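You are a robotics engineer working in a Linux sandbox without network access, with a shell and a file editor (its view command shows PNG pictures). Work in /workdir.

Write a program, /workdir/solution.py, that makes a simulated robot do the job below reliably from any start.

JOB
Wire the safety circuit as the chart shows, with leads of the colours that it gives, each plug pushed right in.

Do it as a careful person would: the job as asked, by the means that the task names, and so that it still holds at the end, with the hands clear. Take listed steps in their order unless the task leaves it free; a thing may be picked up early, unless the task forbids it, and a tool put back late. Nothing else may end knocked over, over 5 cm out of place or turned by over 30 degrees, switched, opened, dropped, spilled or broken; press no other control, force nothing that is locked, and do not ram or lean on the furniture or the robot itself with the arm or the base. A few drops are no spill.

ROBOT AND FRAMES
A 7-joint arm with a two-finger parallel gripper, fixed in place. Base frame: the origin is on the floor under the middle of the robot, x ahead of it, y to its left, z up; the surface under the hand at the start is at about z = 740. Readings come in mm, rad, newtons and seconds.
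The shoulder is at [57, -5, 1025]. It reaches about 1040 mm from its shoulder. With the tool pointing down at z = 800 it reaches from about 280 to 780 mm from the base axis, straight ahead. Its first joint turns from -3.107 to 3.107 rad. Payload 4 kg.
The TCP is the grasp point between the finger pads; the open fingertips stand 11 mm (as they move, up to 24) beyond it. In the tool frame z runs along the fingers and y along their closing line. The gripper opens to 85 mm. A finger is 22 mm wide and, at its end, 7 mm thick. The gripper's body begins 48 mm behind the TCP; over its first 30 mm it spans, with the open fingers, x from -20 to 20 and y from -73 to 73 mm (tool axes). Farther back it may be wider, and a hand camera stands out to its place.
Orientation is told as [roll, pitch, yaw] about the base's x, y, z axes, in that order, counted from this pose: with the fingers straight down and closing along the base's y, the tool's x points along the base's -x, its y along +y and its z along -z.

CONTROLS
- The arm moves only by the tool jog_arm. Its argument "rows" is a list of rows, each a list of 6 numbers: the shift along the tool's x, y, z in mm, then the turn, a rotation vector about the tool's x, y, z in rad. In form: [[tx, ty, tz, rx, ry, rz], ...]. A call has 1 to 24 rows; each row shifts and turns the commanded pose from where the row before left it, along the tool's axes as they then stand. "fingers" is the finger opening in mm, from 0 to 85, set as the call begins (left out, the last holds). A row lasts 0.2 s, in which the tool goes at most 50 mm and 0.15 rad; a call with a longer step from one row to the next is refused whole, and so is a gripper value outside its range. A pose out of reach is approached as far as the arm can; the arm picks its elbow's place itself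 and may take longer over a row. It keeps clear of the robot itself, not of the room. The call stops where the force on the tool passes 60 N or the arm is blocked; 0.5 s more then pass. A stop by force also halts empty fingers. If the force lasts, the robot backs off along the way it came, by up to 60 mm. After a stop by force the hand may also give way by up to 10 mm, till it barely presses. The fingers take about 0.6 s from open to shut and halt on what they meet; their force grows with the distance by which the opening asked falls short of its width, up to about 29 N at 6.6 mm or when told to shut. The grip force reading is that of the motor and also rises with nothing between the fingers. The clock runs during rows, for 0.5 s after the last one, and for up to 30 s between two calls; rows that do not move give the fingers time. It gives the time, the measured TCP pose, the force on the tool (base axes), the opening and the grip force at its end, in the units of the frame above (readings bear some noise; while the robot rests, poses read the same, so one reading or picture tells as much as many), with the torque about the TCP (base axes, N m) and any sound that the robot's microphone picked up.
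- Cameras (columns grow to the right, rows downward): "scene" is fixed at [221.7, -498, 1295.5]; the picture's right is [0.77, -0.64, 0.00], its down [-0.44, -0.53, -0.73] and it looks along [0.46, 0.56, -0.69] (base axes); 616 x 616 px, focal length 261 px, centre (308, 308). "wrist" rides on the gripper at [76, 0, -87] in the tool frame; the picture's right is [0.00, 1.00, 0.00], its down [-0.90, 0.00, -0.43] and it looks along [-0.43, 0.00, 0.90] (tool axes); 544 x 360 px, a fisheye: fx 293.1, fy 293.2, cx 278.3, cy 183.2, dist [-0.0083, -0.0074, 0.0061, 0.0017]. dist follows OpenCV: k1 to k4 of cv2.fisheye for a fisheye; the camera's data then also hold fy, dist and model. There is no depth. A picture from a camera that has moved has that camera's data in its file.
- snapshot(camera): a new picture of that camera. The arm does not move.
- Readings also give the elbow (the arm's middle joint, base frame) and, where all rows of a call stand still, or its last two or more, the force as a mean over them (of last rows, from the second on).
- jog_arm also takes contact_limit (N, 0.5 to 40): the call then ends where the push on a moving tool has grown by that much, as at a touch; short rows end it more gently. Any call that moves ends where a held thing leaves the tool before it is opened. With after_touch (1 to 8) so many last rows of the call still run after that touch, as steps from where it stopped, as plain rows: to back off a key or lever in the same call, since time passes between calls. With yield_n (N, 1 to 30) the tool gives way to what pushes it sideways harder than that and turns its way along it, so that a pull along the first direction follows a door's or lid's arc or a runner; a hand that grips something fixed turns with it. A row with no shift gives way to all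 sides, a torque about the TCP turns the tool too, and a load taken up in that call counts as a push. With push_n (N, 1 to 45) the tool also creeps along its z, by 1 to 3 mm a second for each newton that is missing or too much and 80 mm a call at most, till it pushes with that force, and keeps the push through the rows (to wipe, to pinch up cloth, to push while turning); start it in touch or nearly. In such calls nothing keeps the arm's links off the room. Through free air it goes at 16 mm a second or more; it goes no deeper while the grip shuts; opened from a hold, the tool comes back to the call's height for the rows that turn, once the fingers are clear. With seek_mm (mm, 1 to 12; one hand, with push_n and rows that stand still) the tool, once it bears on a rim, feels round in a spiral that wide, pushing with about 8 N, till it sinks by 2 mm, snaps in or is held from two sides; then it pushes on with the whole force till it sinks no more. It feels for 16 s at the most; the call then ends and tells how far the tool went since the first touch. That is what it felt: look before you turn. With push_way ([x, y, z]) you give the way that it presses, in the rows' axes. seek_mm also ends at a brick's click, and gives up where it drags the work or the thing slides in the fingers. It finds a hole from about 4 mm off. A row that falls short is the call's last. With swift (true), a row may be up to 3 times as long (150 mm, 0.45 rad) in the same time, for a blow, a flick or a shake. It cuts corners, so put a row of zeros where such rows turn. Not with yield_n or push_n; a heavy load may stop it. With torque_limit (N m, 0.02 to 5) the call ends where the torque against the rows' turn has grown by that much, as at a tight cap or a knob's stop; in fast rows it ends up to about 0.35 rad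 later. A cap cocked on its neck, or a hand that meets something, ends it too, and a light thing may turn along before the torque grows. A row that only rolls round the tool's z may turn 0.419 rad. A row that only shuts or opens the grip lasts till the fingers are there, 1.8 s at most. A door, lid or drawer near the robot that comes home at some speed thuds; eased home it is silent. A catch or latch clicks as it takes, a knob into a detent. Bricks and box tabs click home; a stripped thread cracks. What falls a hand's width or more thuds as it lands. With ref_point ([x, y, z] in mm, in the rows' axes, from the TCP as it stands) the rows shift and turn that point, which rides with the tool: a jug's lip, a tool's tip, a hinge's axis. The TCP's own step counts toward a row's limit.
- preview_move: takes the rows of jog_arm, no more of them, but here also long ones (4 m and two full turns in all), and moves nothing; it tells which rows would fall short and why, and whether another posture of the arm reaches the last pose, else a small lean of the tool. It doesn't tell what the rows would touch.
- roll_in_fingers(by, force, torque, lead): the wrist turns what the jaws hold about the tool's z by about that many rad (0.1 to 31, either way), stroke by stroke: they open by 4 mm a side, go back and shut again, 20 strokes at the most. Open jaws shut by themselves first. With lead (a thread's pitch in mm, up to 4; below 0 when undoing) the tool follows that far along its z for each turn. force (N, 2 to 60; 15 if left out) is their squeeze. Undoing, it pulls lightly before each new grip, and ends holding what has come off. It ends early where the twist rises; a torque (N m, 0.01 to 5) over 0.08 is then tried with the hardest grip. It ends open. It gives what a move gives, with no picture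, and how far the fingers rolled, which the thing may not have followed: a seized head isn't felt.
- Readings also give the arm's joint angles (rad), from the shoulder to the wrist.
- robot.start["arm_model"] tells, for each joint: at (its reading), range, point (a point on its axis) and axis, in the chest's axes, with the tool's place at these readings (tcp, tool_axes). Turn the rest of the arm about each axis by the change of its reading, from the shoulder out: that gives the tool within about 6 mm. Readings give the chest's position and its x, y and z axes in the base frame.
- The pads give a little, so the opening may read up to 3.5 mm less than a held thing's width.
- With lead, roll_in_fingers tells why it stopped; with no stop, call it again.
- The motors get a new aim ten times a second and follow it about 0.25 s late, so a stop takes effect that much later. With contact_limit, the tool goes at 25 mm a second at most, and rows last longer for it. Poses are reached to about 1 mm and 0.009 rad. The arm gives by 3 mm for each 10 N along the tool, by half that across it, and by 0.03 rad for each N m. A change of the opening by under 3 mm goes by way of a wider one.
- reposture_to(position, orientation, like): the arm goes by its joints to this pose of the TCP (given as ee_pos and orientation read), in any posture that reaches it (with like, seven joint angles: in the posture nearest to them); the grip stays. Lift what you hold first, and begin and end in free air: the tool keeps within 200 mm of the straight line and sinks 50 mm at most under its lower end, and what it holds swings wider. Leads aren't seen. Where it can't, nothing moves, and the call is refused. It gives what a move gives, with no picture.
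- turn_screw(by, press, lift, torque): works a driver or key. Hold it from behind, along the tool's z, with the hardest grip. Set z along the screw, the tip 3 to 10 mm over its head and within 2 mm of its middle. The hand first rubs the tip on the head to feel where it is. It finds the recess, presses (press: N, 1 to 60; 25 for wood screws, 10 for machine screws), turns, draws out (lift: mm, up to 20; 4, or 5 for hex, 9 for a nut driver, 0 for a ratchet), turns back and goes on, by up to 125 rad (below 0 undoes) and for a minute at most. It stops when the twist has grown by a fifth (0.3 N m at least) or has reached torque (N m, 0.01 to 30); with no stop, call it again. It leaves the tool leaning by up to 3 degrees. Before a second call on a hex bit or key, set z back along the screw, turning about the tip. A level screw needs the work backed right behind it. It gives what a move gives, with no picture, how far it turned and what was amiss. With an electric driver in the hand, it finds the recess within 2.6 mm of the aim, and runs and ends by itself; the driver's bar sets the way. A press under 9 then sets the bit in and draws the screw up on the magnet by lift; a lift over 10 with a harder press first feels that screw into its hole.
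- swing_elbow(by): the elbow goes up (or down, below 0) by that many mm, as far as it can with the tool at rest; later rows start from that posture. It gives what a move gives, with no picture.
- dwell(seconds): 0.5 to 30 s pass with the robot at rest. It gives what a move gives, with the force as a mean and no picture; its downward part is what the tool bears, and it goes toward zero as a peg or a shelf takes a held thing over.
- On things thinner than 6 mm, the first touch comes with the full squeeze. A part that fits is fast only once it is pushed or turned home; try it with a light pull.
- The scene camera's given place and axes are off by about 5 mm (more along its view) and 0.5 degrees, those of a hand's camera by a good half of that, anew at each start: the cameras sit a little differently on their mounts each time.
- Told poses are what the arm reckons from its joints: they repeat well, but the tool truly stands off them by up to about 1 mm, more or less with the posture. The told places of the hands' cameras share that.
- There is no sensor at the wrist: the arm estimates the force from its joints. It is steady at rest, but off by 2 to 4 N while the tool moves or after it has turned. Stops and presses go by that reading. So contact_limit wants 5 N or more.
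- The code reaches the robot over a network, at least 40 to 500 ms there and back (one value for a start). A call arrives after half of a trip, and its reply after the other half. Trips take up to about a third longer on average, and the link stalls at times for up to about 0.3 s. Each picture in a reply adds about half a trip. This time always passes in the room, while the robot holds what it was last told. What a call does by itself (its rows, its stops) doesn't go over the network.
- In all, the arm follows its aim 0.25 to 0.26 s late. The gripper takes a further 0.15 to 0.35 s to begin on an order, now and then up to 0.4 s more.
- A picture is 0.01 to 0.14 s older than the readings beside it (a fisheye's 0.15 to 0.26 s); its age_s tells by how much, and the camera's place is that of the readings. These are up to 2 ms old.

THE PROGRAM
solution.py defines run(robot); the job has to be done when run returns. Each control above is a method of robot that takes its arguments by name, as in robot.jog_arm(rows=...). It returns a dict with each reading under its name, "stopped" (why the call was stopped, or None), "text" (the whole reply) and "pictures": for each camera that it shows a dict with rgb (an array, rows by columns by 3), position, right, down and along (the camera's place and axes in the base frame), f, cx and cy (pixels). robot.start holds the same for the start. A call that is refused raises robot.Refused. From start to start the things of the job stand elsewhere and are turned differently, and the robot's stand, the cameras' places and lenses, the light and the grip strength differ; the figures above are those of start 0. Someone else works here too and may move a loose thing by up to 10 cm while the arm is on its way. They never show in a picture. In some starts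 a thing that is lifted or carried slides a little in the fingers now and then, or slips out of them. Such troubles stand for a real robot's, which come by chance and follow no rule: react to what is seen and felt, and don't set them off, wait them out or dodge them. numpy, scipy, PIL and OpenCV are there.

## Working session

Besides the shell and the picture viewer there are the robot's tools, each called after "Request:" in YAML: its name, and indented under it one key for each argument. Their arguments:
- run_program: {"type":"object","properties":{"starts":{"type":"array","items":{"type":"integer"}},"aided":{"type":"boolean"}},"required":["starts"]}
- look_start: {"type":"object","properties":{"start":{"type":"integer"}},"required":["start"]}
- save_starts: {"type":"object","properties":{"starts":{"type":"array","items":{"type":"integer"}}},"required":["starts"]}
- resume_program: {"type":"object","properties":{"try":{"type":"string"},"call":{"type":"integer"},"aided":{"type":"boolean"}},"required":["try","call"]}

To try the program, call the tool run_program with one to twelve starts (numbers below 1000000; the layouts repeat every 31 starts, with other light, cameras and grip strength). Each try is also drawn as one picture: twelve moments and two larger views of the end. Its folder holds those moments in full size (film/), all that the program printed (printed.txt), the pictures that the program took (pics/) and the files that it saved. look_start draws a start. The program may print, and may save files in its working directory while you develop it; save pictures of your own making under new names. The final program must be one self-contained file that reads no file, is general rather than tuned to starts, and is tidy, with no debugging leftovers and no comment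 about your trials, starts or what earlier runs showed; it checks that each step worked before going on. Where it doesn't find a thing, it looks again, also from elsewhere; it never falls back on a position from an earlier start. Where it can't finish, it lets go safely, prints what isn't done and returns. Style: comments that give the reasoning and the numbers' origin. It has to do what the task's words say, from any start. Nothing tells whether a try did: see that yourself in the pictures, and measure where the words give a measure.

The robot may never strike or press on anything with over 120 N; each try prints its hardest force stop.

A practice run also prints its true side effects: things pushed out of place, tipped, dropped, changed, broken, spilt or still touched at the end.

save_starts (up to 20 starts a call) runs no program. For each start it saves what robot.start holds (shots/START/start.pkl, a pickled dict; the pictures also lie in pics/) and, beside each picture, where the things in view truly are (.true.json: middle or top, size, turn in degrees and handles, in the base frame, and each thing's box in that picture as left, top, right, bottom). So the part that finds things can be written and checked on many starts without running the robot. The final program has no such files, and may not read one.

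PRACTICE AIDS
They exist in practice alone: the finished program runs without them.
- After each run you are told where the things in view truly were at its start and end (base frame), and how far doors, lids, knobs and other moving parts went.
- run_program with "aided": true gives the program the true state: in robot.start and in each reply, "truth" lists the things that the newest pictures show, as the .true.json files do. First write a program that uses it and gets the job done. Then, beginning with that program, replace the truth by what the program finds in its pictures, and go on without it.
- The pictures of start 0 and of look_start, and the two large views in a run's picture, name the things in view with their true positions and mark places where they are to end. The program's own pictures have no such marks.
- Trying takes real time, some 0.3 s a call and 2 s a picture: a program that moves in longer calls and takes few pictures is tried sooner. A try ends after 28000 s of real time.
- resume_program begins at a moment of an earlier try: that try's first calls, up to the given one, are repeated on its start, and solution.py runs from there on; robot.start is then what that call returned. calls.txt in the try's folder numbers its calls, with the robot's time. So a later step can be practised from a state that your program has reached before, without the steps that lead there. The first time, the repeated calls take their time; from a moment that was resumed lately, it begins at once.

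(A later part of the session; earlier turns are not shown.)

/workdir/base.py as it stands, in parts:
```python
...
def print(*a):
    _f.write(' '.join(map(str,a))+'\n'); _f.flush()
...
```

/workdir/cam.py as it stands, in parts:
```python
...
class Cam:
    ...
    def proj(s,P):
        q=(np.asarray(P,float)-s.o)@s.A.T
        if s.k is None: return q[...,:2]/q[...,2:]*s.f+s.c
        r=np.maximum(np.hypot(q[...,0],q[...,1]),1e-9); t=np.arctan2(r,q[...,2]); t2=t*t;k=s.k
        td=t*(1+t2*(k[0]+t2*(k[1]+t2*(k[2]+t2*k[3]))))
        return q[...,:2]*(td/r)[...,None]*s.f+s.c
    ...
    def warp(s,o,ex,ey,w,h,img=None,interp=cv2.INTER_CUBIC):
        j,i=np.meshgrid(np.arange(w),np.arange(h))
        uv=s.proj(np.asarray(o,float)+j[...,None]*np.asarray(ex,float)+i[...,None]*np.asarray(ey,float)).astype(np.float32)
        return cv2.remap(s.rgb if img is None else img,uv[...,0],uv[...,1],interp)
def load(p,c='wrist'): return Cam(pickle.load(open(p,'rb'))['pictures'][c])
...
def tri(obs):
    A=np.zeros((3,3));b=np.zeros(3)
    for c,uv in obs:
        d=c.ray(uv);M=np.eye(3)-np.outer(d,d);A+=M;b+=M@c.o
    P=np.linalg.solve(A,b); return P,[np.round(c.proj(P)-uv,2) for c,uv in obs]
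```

```bash
cd /workdir/runs/005_start0; grep -v '^snap' log.txt | cut -c1-300 | sed 's/None//; s/real.*//; s/{} //'; cd /workdir; python -c "
from cam import *
W=Image.new('RGB',(544*3,360*3))
for i in range(9):
    W.paste(Image.fromarray(load(f'runs/005_start0/c{i}.pkl').rgb),(544*(i%3),360*(i//3)))
W.save('/workdir/v/a.png')
"
```

```text
go [538.6  35.4 796.6] {'fingers': 26} -> [538.6, 35.7, 796.6] [0.0, -0.197, 0.194] F [0.7, 2.2, 0.3] [-0.23, 0.11, 0.08] gap 25.7 0.1 t 2.0  []
go [538.6  35.4 766.6] -> [538.2, 35.5, 766.5] [0.0, -0.199, 0.194] F [-0.1, 0.5, 0.0] [-0.03, 0.05, 0.13] gap 25.7 0.1 t 3.5  []
go [538.6  35.4 766.6] {'fingers': 0} -> [538.3, 35.7, 767.3] [0.0, -0.199, 0.192] F [-0.4, 1.1, 1.8] [-0.01, -0.06, 0.1] gap 12.9 29.0 t 4.9  []
[([539.0, 76.0, 746.0], 11.0, 90), ([547.0, 37.0, 746.0], 11.0, 90)]
go [538.6  35.4 794.6] -> [539.2, 35.1, 795.3] [0.0, -0.199, 0.192] F [-0.1, 0.2, -1.8] [-0.02, -0.04, -0.01] gap 12.5 28.7 t 6.2  []
go [600.  -14.7 794.7] -> [599.6, -14.7, 794.4] [0.0, -0.199, 0.0] F [-0.1, 1.3, -0.8] [-0.24, 0.11, -0.04] gap 12.5 28.0 t 8.5  []
[([542.0, 80.0, 746.0], 28.0, 90), ([608.0, -15.0, 773.0], 1.0, 90)]
go [603.  -14.7 804.7] -> [602.8, -14.9, 804.7] [0.0, -0.199, 0.0] F [-0.3, 1.9, -2.2] [-0.33, -0.03, -0.02] gap 12.5 29.3 t 10.0  []
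go [605.  -14.7 804.7] -> [604.9, -15.4, 804.6] [0.0, -0.199, 0.0] F [-0.9, 1.7, -1.4] [-0.38, -0.06, 0.01] gap 12.5 28.4 t 11.2  []
go [607.  -14.7 804.7] -> [606.1, -15.3, 804.6] [0.0, -0.195, -0.001] F [-4.6, 0.9, 0.4] [-0.16, -0.05, -0.01] gap 12.5 28.6 t 12.5  []
go [609.  -14.7 804.7] -> [606.3, -15.3, 804.4] [-0.002, -0.193, -0.001] F [-7.3, 0.4, 1.1] [-0.09, -0.06, 0.0] gap 12.5 28.6 t 13.8  []
go [611.  -14.7 804.7] -> [606.4, -15.1, 803.9] [0.0, -0.189, 0.0] F [-10.7, 1.2, 2.2] [-0.16, -0.01, 0.08] gap 12.5 29.0 t 15.1  []
[([544.0, 82.0, 746.0], 38.0, 90), ([615.0, -15.0, 783.0], 0.0, 91)]
OFFSET 3 0
go [602.  -14.7 804.7] -> [603.0, -15.2, 805.2] [0.0, -0.199, 0.0] F [-0.3, 0.8, -1.0] [0.0, 0.07, -0.02] gap 12.5 27.9 t 16.6  []
go [602.  -11.7 794.7] -> [602.4, -12.0, 794.4] [0.0, -0.199, 0.0] F [0.1, 1.7, -1.1] [-0.28, 0.02, 0.19] gap 12.5 28.9 t 17.4  []
go [607.  -11.7 794.7] -> [606.1, -11.8, 794.7] [0.0, -0.197, 0.0] F [-2.2, 1.7, -2.4] [-0.37, -0.03, 0.05] gap 12.5 29.1 t 19.1  []
go [609.  -11.7 794.7] -> [606.4, -11.9, 794.9] [0.0, -0.192, 0.0] F [-8.5, 2.1, -0.6] [-0.32, -0.02, 0.05] gap 12.5 28.5 t 20.4  []
go [611.  -11.7 794.7] -> [606.5, -11.9, 794.8] [-0.001, -0.188, 0.0] F [-11.3, 1.8, 0.2] [-0.29, 0.04, 0.07] gap 12.5 28.9 t 21.6  []
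OFFSET 2 0
go [602.  -11.7 794.7] -> [602.8, -12.2, 794.7] [0.0, -0.199, 0.0] F [0.7, 1.6, -2.0] [-0.07, 0.16, 0.04] gap 12.5 29.2 t 22.9  []
go [602.  -12.7 794.7] -> [602.3, -12.4, 794.7] [0.0, -0.199, 0.0] F [0.3, 2.2, -1.0] [-0.27, 0.04, 0.0] gap 12.5 28.5 t 23.8  []
go [607.  -12.7 794.7] -> [606.5, -13.2, 794.4] [0.0, -0.197, -0.002] F [-3.5, 1.0, -1.4] [-0.22, -0.19, 0.19] gap 12.5 29.4 t 25.4  []
go [609.  -12.7 794.7] -> [606.7, -13.3, 794.2] [-0.002, -0.194, -0.002] F [-6.7, 0.6, -0.2] [-0.21, -0.1, 0.09] gap 12.5 29.1 t 26.7  []
go [611.  -12.7 794.7] -> [606.8, -13.3, 794.3] [-0.002, -0.189, -0.002] F [-8.6, 0.5, -0.2] [-0.19, 0.04, 0.08] gap 12.5 28.3 t 28.0  []
OFFSET -2 0
go [602.  -12.7 794.7] -> [602.9, -13.3, 795.4] [0.0, -0.201, 0.0] F [0.3, 1.4, -0.2] [-0.23, 0.18, -0.06] gap 12.5 29.0 t 29.2  []
go [602.  -16.7 794.7] -> [602.5, -16.7, 794.9] [0.0, -0.2, -0.002] F [-0.5, 0.9, -0.3] [-0.08, -0.09, -0.04] gap 12.5 28.6 t 30.1  []
go [607.  -16.7 794.7] -> [607.2, -17.1, 794.6] [0.0, -0.2, 0.0] F [-1.0, 1.1, 0.1] [-0.21, 0.08, 0.06] gap 12.5 28.5 t 31.8  []
go [609.  -16.7 794.7] -> [609.3, -16.9, 794.5] [0.0, -0.197, 0.0] F [-1.6, 0.9, -0.9] [-0.07, -0.1, 0.11] gap 12.5 29.1 t 33.0  []
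go [611.  -16.7 794.7] -> [610.6, -16.8, 794.9] [0.0, -0.196, 0.0] F [-3.6, 0.5, -1.6] [-0.13, 0.03, 0.03] gap 12.5 28.6 t 34.3  []
OFFSET 0 2
go [602.  -16.7 794.7] -> [603.1, -17.7, 795.3] [0.0, -0.201, -0.002] F [0.3, 1.5, -1.3] [-0.07, 0.04, -0.08] gap 12.5 28.5 t 35.5  []
go [602.  -14.7 796.7] -> [602.5, -15.5, 797.3] [0.0, -0.199, 0.0] F [0.3, 0.6, -1.4] [-0.07, 0.07, -0.01] gap 12.5 28.7 t 36.4  []
go [607.  -14.7 796.7] -> [606.4, -15.5, 796.6] [-0.002, -0.196, -0.002] F [-3.0, 0.4, -1.1] [-0.21, 0.0, -0.05] gap 12.5 28.8 t 38.1  []
go [609.  -14.7 796.7] -> [607.3, -15.9, 796.2] [-0.002, -0.192, -0.002] F [-4.4, 0.3, -1.8] [-0.24, 0.21, 0.07] gap 12.5 29.2 t 39.4  []
go [611.  -14.7 796.7] -> [610.5, -16.7, 795.1] [-0.003, -0.19, -0.003] F [-2.8, -2.1, -4.7] [-0.18, 0.11, -0.11] gap 12.5 28.3 t 40.6  []
OFFSET 0 -2
go [602.  -14.7 796.7] -> [603.1, -15.0, 797.5] [0.0, -0.201, 0.0] F [1.3, 1.0, -2.3] [0.0, 0.14, -0.01] gap 12.5 28.8 t 41.9  []
go [602.  -14.7 792.7] -> [602.8, -15.0, 792.9] [0.0, -0.199, 0.0] F [0.5, 0.8, -1.1] [-0.04, 0.03, 0.11] gap 12.5 28.7 t 42.8  []
go [607.  -14.7 792.7] -> [606.8, -15.5, 793.6] [-0.002, -0.197, -0.001] F [-2.3, 0.2, 0.2] [-0.22, 0.07, -0.01] gap 12.5 29.0 t 44.4  []
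go [609.  -14.7 792.7] -> [607.4, -15.9, 794.0] [-0.002, -0.195, -0.002] F [-6.1, -0.1, 1.1] [-0.29, -0.04, -0.02] gap 12.5 28.6 t 45.7  []
go [611.  -14.7 792.7] -> [607.6, -16.0, 794.1] [-0.004, -0.192, -0.002] F [-10.3, 0.2, 3.6] [-0.29, 0.02, -0.03] gap 12.5 28.8 t 46.9  []
go [602.  -14.7 792.7] -> [603.2, -15.1, 794.2] [0.0, -0.199, 0.0] F [0.7, 0.0, -1.0] [0.13, 0.11, 0.0] gap 12.5 29.2 t 48.2  []
go [602.  -14.7 794.7] -> [602.9, -14.7, 796.0] [0.0, -0.199, 0.0] F [0.7, 0.4, -1.2] [0.0, 0.05, -0.05] gap 12.5 28.5 t 49.1  []
[([544.0, 83.0, 746.0], 40.0, 90), ([612.0, -15.0, 775.0], 0.0, 91)]
go [607.  -14.7 794.7] -> [606.9, -15.3, 795.5] [-0.002, -0.197, -0.002] F [-2.4, -0.4, -0.7] [-0.19, 0.03, -0.03] gap 12.5 28.8 t 51.0  []
go [609.  -14.7 794.7] -> [609.4, -16.5, 794.8] [-0.003, -0.195, -0.003] F [-2.5, -1.5, -1.6] [-0.2, 0.11, -0.02] gap 12.5 28.4 t 52.3  []
go [611.  -14.7 794.7] -> [610.7, -16.4, 795.1] [-0.003, -0.194, -0.002] F [-2.7, -0.9, -1.9] [-0.21, 0.15, -0.02] gap 12.5 28.6 t 53.5  []
go [613.  -14.7 794.7] -> [611.4, -16.5, 795.2] [-0.003, -0.194, -0.003] F [-4.1, -1.1, -1.4] [-0.39, 0.1, -0.04] gap 12.5 28.8 t 54.8  []
go [615.  -14.7 794.7] -> [615.2, -16.7, 794.9] [-0.003, -0.195, -0.003] F [-3.1, -1.3, -1.5] [-0.42, 0.09, -0.07] gap 12.5 29.1 t 56.1  []
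go [617.  -14.7 794.7] -> [616.0, -16.4, 794.9] [-0.003, -0.192, -0.003] F [-5.3, -1.4, -0.7] [-0.35, 0.12, -0.1] gap 12.5 28.6 t 57.3  []
go [619.  -14.7 794.7] -> [616.5, -16.5, 795.0] [-0.003, -0.191, -0.002] F [-6.8, -0.8, 0.1] [-0.33, 0.11, -0.15] gap 12.5 28.7 t 58.6  []
go [621.  -14.7 794.7] -> [617.3, -16.4, 795.1] [-0.003, -0.191, -0.002] F [-9.9, -0.7, 2.2] [-0.33, 0.04, -0.08] gap 12.5 29.0 t 59.9  []
go [623.  -14.7 794.7] -> [620.4, -16.4, 794.9] [-0.003, -0.192, -0.002] F [-8.2, -0.9, 1.1] [-0.37, 0.07, -0.09] gap 12.5 28.9 t 61.1  []
go [625.  -14.7 794.7] -> [622.2, -16.4, 795.3] [-0.003, -0.191, -0.002] F [-10.0, -0.8, 1.2] [-0.38, 0.07, -0.12] gap 12.5 28.5 t 62.4  ['heard: snap']
go [627.  -14.7 794.7] -> [622.3, -16.4, 795.4] [-0.005, -0.187, -0.001] F [-14.6, -0.6, 2.7] [-0.32, 0.09, -0.15] gap 12.5 28.7 t 63.7  []
go [629.  -14.7 794.7] -> [622.4, -16.4, 795.5] [-0.005, -0.183, -0.002] F [-17.1, -1.0, 3.6] [-0.24, 0.16, -0.22] gap 12.5 28.6 t 65.0  []
go [631.  -14.7 794.7] -> [622.5, -16.4, 795.5] [-0.003, -0.18, -0.002] F [-20.6, -0.6, 5.4] [-0.27, 0.18, -0.11] gap 12.5 29.1 t 66.2  []
[([546.0, 85.0, 746.0], 43.0, 90), ([631.0, -17.0, 774.0], 0.0, 90)]
go [622.5 -16.4 795.5] -> [622.2, -16.5, 795.1] [-0.002, -0.192, -0.002] F [-3.8, 0.7, -2.0] [-0.32, 0.17, -0.03] gap 12.1 29.3 t 67.7  []
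go [622.5 -16.4 795.5] {'fingers': 22} -> [623.3, -16.5, 796.1] [0.0, -0.204, -0.002] F [0.7, 1.5, 0.1] [-0.29, 0.18, 0.02] gap 21.8 0.1 t 69.2  []
[([546.0, 85.0, 746.0], 43.0, 90), ([630.0, -17.0, 774.0], 0.0, 91)]
go [622.5 -16.4 835.5] -> [623.6, -16.5, 836.4] [-0.002, -0.204, 0.0] F [0.5, 1.7, -0.2] [-0.29, 0.08, -0.17] gap 21.8 0.1 t 70.5  []
[([546.0, 85.0, 746.0], 43.0, 90), ([630.0, -17.0, 774.0], 0.0, 91)]
go [650.   0. 860.] {'fingers': 85} -> [650.7, -0.4, 861.0] [0.0, -0.005, -0.003] F [-0.6, -0.7, -1.0] [0.02, -0.08, 0.12] gap 85.0 0.1 t 72.5  []
[([546.0, 85.0, 746.0], 43.0, 90), ([630.0, -17.0, 774.0], 0.0, 91)]
go [560.   0. 900.] {'fingers': 85} -> [560.6, -0.6, 900.3] [0.0, -0.007, -0.003] F [0.5, 1.7, -0.8] [-0.28, 0.17, -0.07] gap 85.0 0.1 t 74.2  []
[([546.0, 85.0, 746.0], 43.0, 90), ([630.0, -17.0, 774.0], 0.0, 91)]
```

View /workdir/v/a.png

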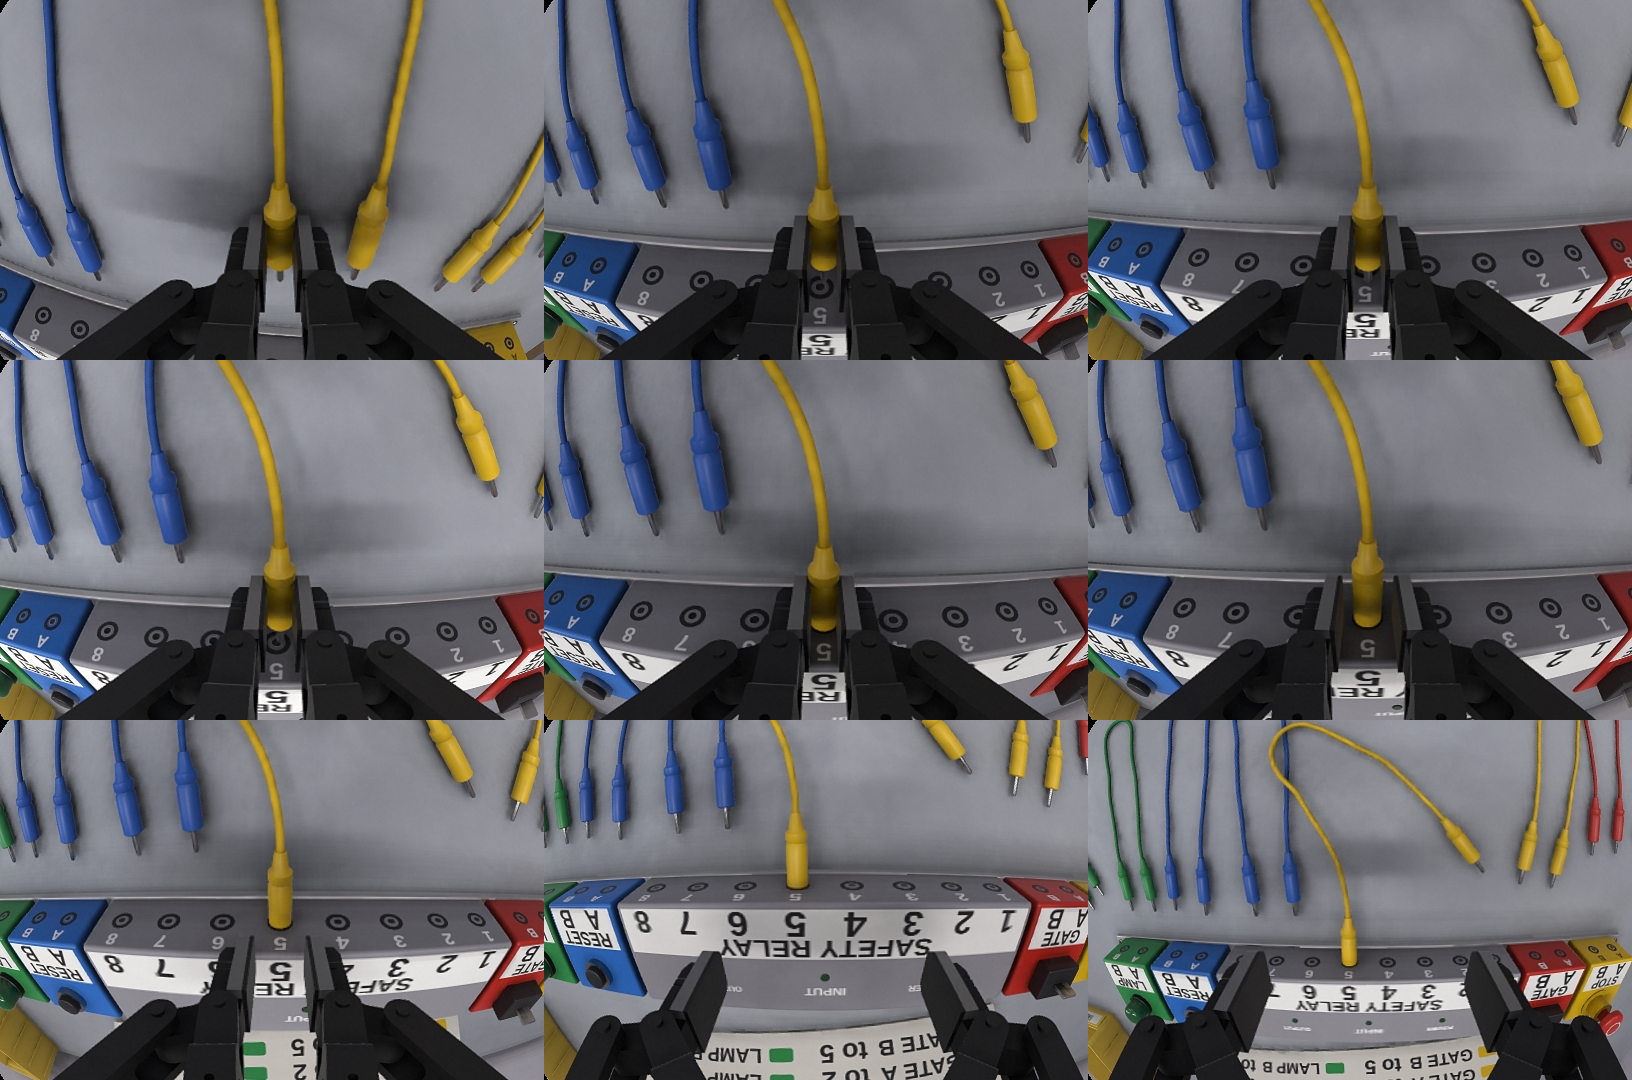

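```bash
cd /workdir; cat > m1.py <<'EOF'
from cam import *
from scipy.spatial.transform import Rotation as Rot
import copy
R0=np.diag([-1.,1,-1])
x=np.load('x0.npy'); x[0]-=2.2
def corr(c):
    d=copy.copy(c); d.o=c.o+x[:3]@c.A; d.A=Rot.from_rotvec(x[3:6]).as_matrix()@c.A; return d
out=[]
for i,gap,tip in ((13,85,11),(15,24.6,23.7)):
    d=pickle.load(open(f'runs/004_start0/b{i}.pkl','rb'));l=d['last'];c=corr(Cam(d['pictures']['wrist']));Rt=Rot.from_euler('xyz',l['orientation']).as_matrix()@R0
    k=5
    im=cv2.resize((255*(c.rgb[200:330,120:440]/255)**.6).astype(np.uint8),None,fx=k,fy=k,interpolation=cv2.INTER_CUBIC)
    for s in (1,-1):
        for y in (gap/2,gap/2+7):
            P=np.array([[11,s*y,tip-37.5],[11,s*y,tip],[-11,s*y,tip],[-11,s*y,tip-37.5]])
            uv=(c.proj(P@Rt.T+l['ee_pos'])-[120,200]+.5)*k-.5
            cv2.polylines(im,[uv.round().astype(np.int32)],False,(255,0,0) if y==gap/2 else (0,255,0),1)
    out.append(im)
c7=corr(load('runs/004_start0/b7.pkl'));c4=corr(load('runs/004_start0/b0.pkl'));c6=corr(load('runs/003_start0/a3.pkl'))
def blobs(c):
    hsv=cv2.cvtColor(c.rgb,cv2.COLOR_RGB2HSV);m=((hsv[...,1]>95)&(hsv[...,2]>60)).astype(np.uint8)
    n,lab,st,ce=cv2.connectedComponentsWithStats(m)
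    return [(np.round(ce[i],1).tolist(),int(st[i,4])) for i in range(1,n) if 50<st[i,4]<400 and st[i,4]>.6*st[i,2]*st[i,3]]
print(blobs(c7));print(blobs(c4))
Image.fromarray(np.vstack(out)).save('v/a.png')
for i in range(16):
    c=load(f'shots/{i}/start.pkl');f=c.rgb.astype(float)
    mx=f.max(2);mn=f.min(2);g=(mx-mn<.25*mx)&(mx>70)
    w=np.median(f[g]/f[g].mean(1,keepdims=True),0);f/=w
    hsv=cv2.cvtColor(f.astype(np.float32),cv2.COLOR_RGB2HSV);o=[]
    for h in (0,46,135,220):
        dh=(hsv[...,0]-h+180)%360-180;m=(abs(dh)<22)&(hsv[...,1]>.35)&(hsv[...,2]>60)
        m=cv2.erode(m.astype(np.uint8),np.ones((3,3)))>0
        o.append('%4.0f %.2f %3.0f |'%(h+np.median(dh[m]),np.median(hsv[...,1][m]),np.median(hsv[...,2][m])))
    print(i,np.round(w,2),int(np.median(mx[g])),*o)
EOF
python m1.py
```

```text
[([399.0, 92.0], 300), ([213.4, 100.6], 240), ([400.3, 117.6], 296), ([214.6, 125.8], 247), ([401.0, 143.6], 280), ([216.6, 150.9], 255), ([400.8, 169.3], 277), ([218.8, 176.0], 260)]
[([338.5, 264.8], 134), ([218.3, 274.7], 95), ([340.6, 280.8], 138), ([217.6, 290.5], 104), ([343.0, 297.4], 132), ([217.5, 306.6], 111), ([345.2, 314.4], 135), ([217.5, 323.1], 120)]
0 [0.98 0.99 1.04] 147    3 0.70 141 |   44 0.73 144 |  133 0.57 114 |  218 0.65 142 |
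1 [1.   0.99 1.01] 142    3 0.67 139 |   44 0.72 137 |  132 0.54 107 |  219 0.61 132 |
2 [1.   0.99 1.01] 157    3 0.68 153 |   44 0.70 155 |  133 0.54 113 |  218 0.63 147 |
3 [0.98 0.99 1.03] 146    3 0.66 133 |   44 0.71 142 |  133 0.53 106 |  218 0.64 135 |
4 [1.04 0.98 0.98] 168    4 0.68 169 |   44 0.72 164 |  132 0.51 120 |  218 0.61 155 |
5 [0.99 0.98 1.02] 187    3 0.68 183 |   45 0.72 183 |  133 0.52 130 |  217 0.63 168 |
6 [1.03 0.99 0.98] 172    4 0.67 152 |   44 0.71 165 |  132 0.49 101 |  219 0.60 131 |
7 [0.99 0.99 1.02] 150    3 0.69 139 |   43 0.70 157 |  133 0.53 107 |  221 0.62 140 |
8 [1.   0.98 1.02] 141    3 0.68 132 |   43 0.71 134 |  133 0.54 103 |  221 0.62 105 |
9 [0.99 0.98 1.03] 175    3 0.68 151 |   44 0.63 149 |  133 0.54 128 |  220 0.63 115 |
10 [0.97 0.98 1.04] 146    3 0.70 116 |   44 0.73 142 |  133 0.52  92 |  221 0.63 130 |
11 [0.97 0.98 1.04] 187    3 0.68 176 |   45 0.72 172 |  133 0.53 126 |  218 0.63 160 |
12 [0.99 0.99 1.02] 162    3 0.69 140 |   43 0.62 141 |  133 0.54 127 |  221 0.64  86 |
13 [1.01 0.99 1.  ] 190    3 0.67 171 |   45 0.70 186 |  133 0.50 115 |  217 0.63 146 |
14 [0.93 0.98 1.09] 157    2 0.68 137 |   44 0.66 153 |  135 0.57 111 |  220 0.65 106 |
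15 [1.02 1.   0.98] 167    4 0.67 166 |   45 0.71 158 |  132 0.54 144 |  220 0.61 162 |
```

View /workdir/v/a.png

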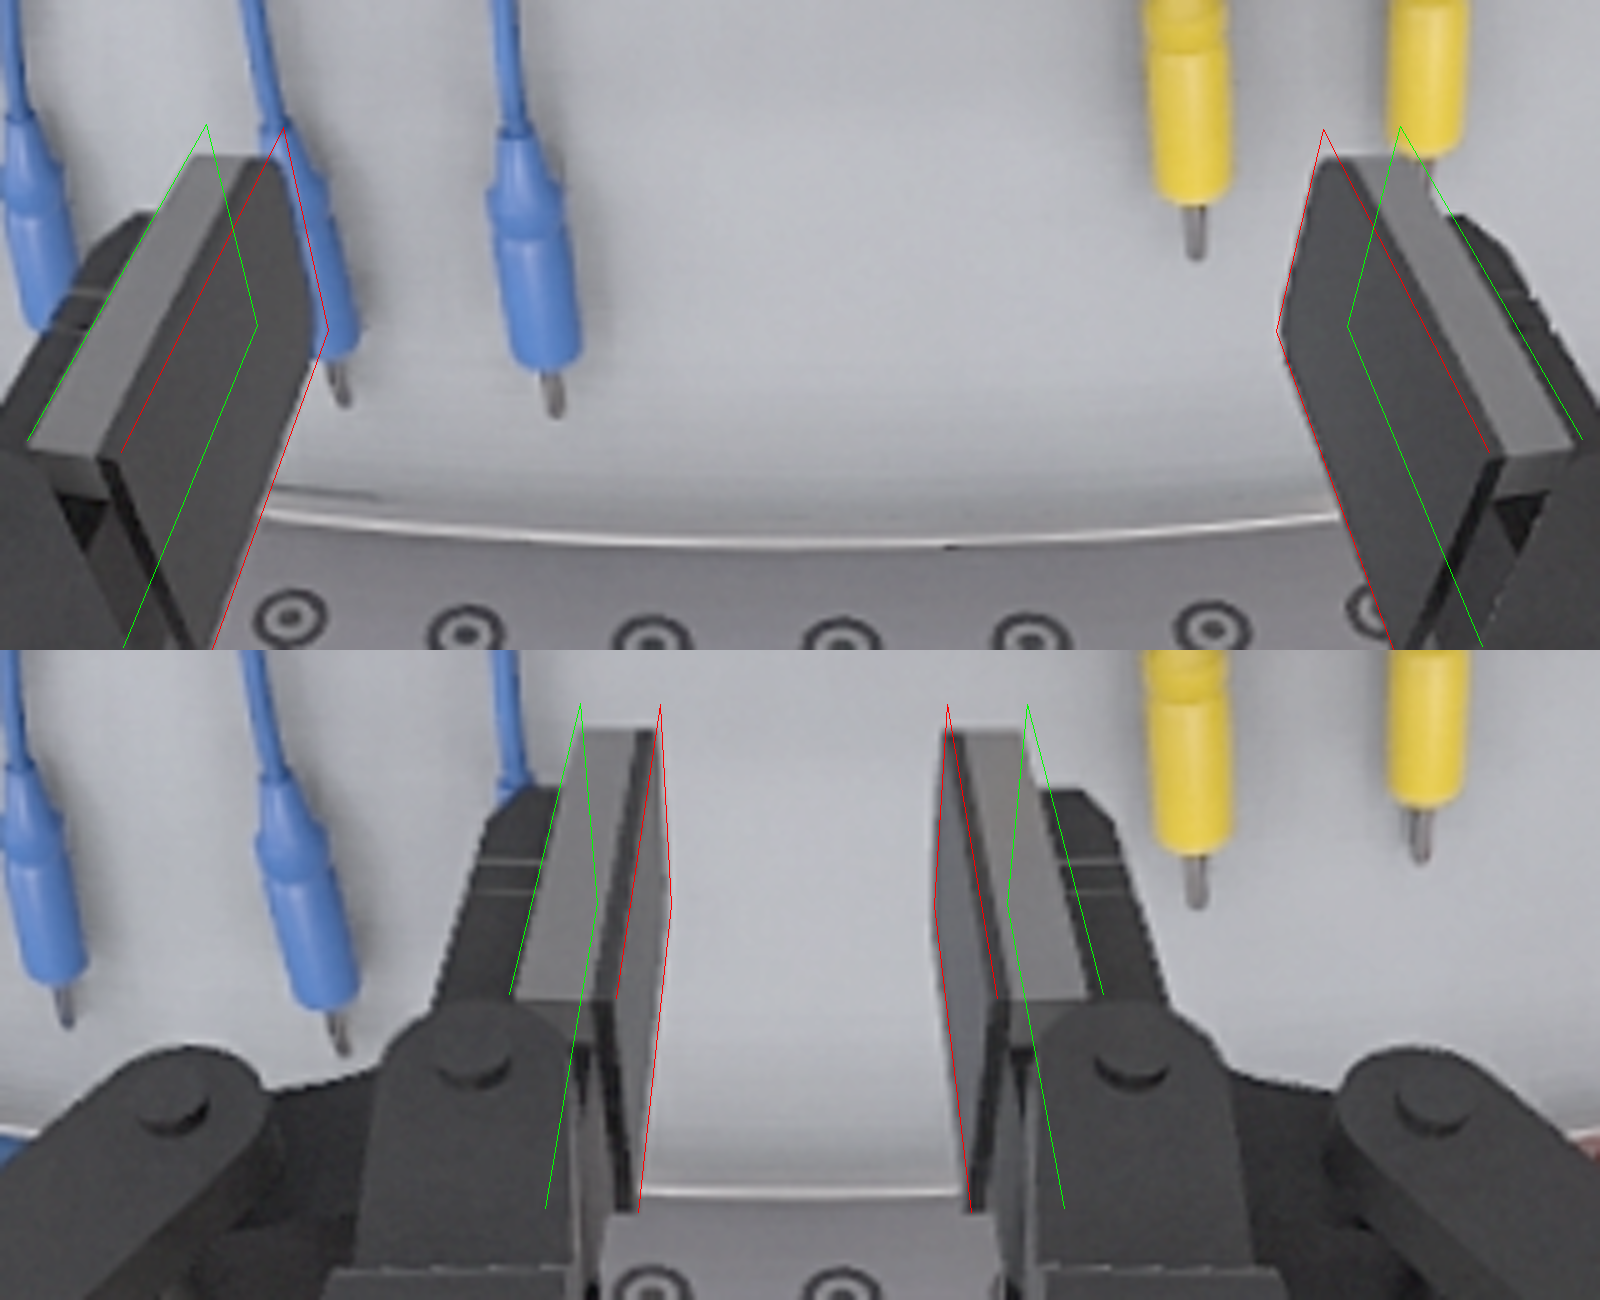

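```bash
cd /workdir; cat > m2.py <<'EOF'
from cam import *
from scipy.spatial.transform import Rotation as Rot
import copy
x=np.load('x0.npy'); x[0]-=1.8
def corr(c):
    d=copy.copy(c); d.o=c.o+x[:3]@c.A; d.A=Rot.from_rotvec(x[3:6]).as_matrix()@c.A; return d
c7=corr(load('runs/004_start0/b7.pkl'));c4=corr(load('runs/004_start0/b0.pkl'))
a=[[399.0, 92.0],[213.4, 100.6],[400.3, 117.6],[214.6, 125.8],[401.0, 143.6],[216.6, 150.9],[400.8, 169.3],[218.8, 176.0]]
b=[[338.5, 264.8],[218.3, 274.7],[340.6, 280.8],[217.6, 290.5],[343.0, 297.4],[217.5, 306.6],[345.2, 314.4],[217.5, 323.1]]
P=np.array([tri([(c7,np.array(p)),(c4,np.array(q))])[0] for p,q in zip(a,b)])
def blobs(c):
    hsv=cv2.cvtColor(c.rgb,cv2.COLOR_RGB2HSV);m=((hsv[...,1]>95)&(hsv[...,2]>60)).astype(np.uint8)
    n,lab,st,ce=cv2.connectedComponentsWithStats(m)
    return np.array([ce[i] for i in range(1,n) if 50<st[i,4]<600 and st[i,4]>.6*st[i,2]*st[i,3]])
cs=[corr(load(f'runs/004_start0/b{i}.pkl')) for i in (0,1,3,4,5,6,7,8,9,12)]+[corr(load('runs/003_start0/a3.pkl'))]
for i in range(8):
    o=[]
    for c in cs:
        B=blobs(c)
        if len(B)==0: continue
        d=np.linalg.norm(B-c.proj(P[i]),axis=1)
        if d.min()<2.5:o.append((c,B[d.argmin()]))
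    P[i]=tri(o)[0];print(len(o),P[i].round(1))
ex=(P[1::2]-P[::2]).mean(0);ey=(P[6:]-P[:2]).mean(0)/3;print(ex,np.linalg.norm(ex),ey,np.linalg.norm(ey))
ex/=np.linalg.norm(ex);ey/=np.linalg.norm(ey);print(np.degrees(np.arccos(ey[2])))
k=3.5
im=c7.warp(P[0]-40*ex+240*ey,ex/k,-ey/k,int(400*k),int(290*k)).copy()
for t in range(-40,360,10): cv2.line(im,(int((t+40)*k),0),(int((t+40)*k),20 if t%50==0 else 8),(255,0,255))
for t in range(-50,240,10): cv2.line(im,(0,int((240-t)*k)),(20 if t%50==0 else 8,int((240-t)*k)),(255,0,255))
Image.fromarray(im).save('v/a.png')
EOF
python m2.py
```

```text
8 [809.3 160.1 767.6]
10 [833.3 -43.6 767.2]
8 [823.3 161.9 792.2]
9 [847.4 -42.3 792. ]
5 [837.6 163.6 816.9]
7 [861.6 -40.6 816.7]
5 [852.4 164.7 841.4]
6 [875.7 -38.9 841.5]
[ 2.38261086e+01 -2.03976472e+02 -2.01786819e-01] 205.3633976747496 [14.25098311  1.55120317 24.68235745] 28.543221963761223
30.147403003878622
```

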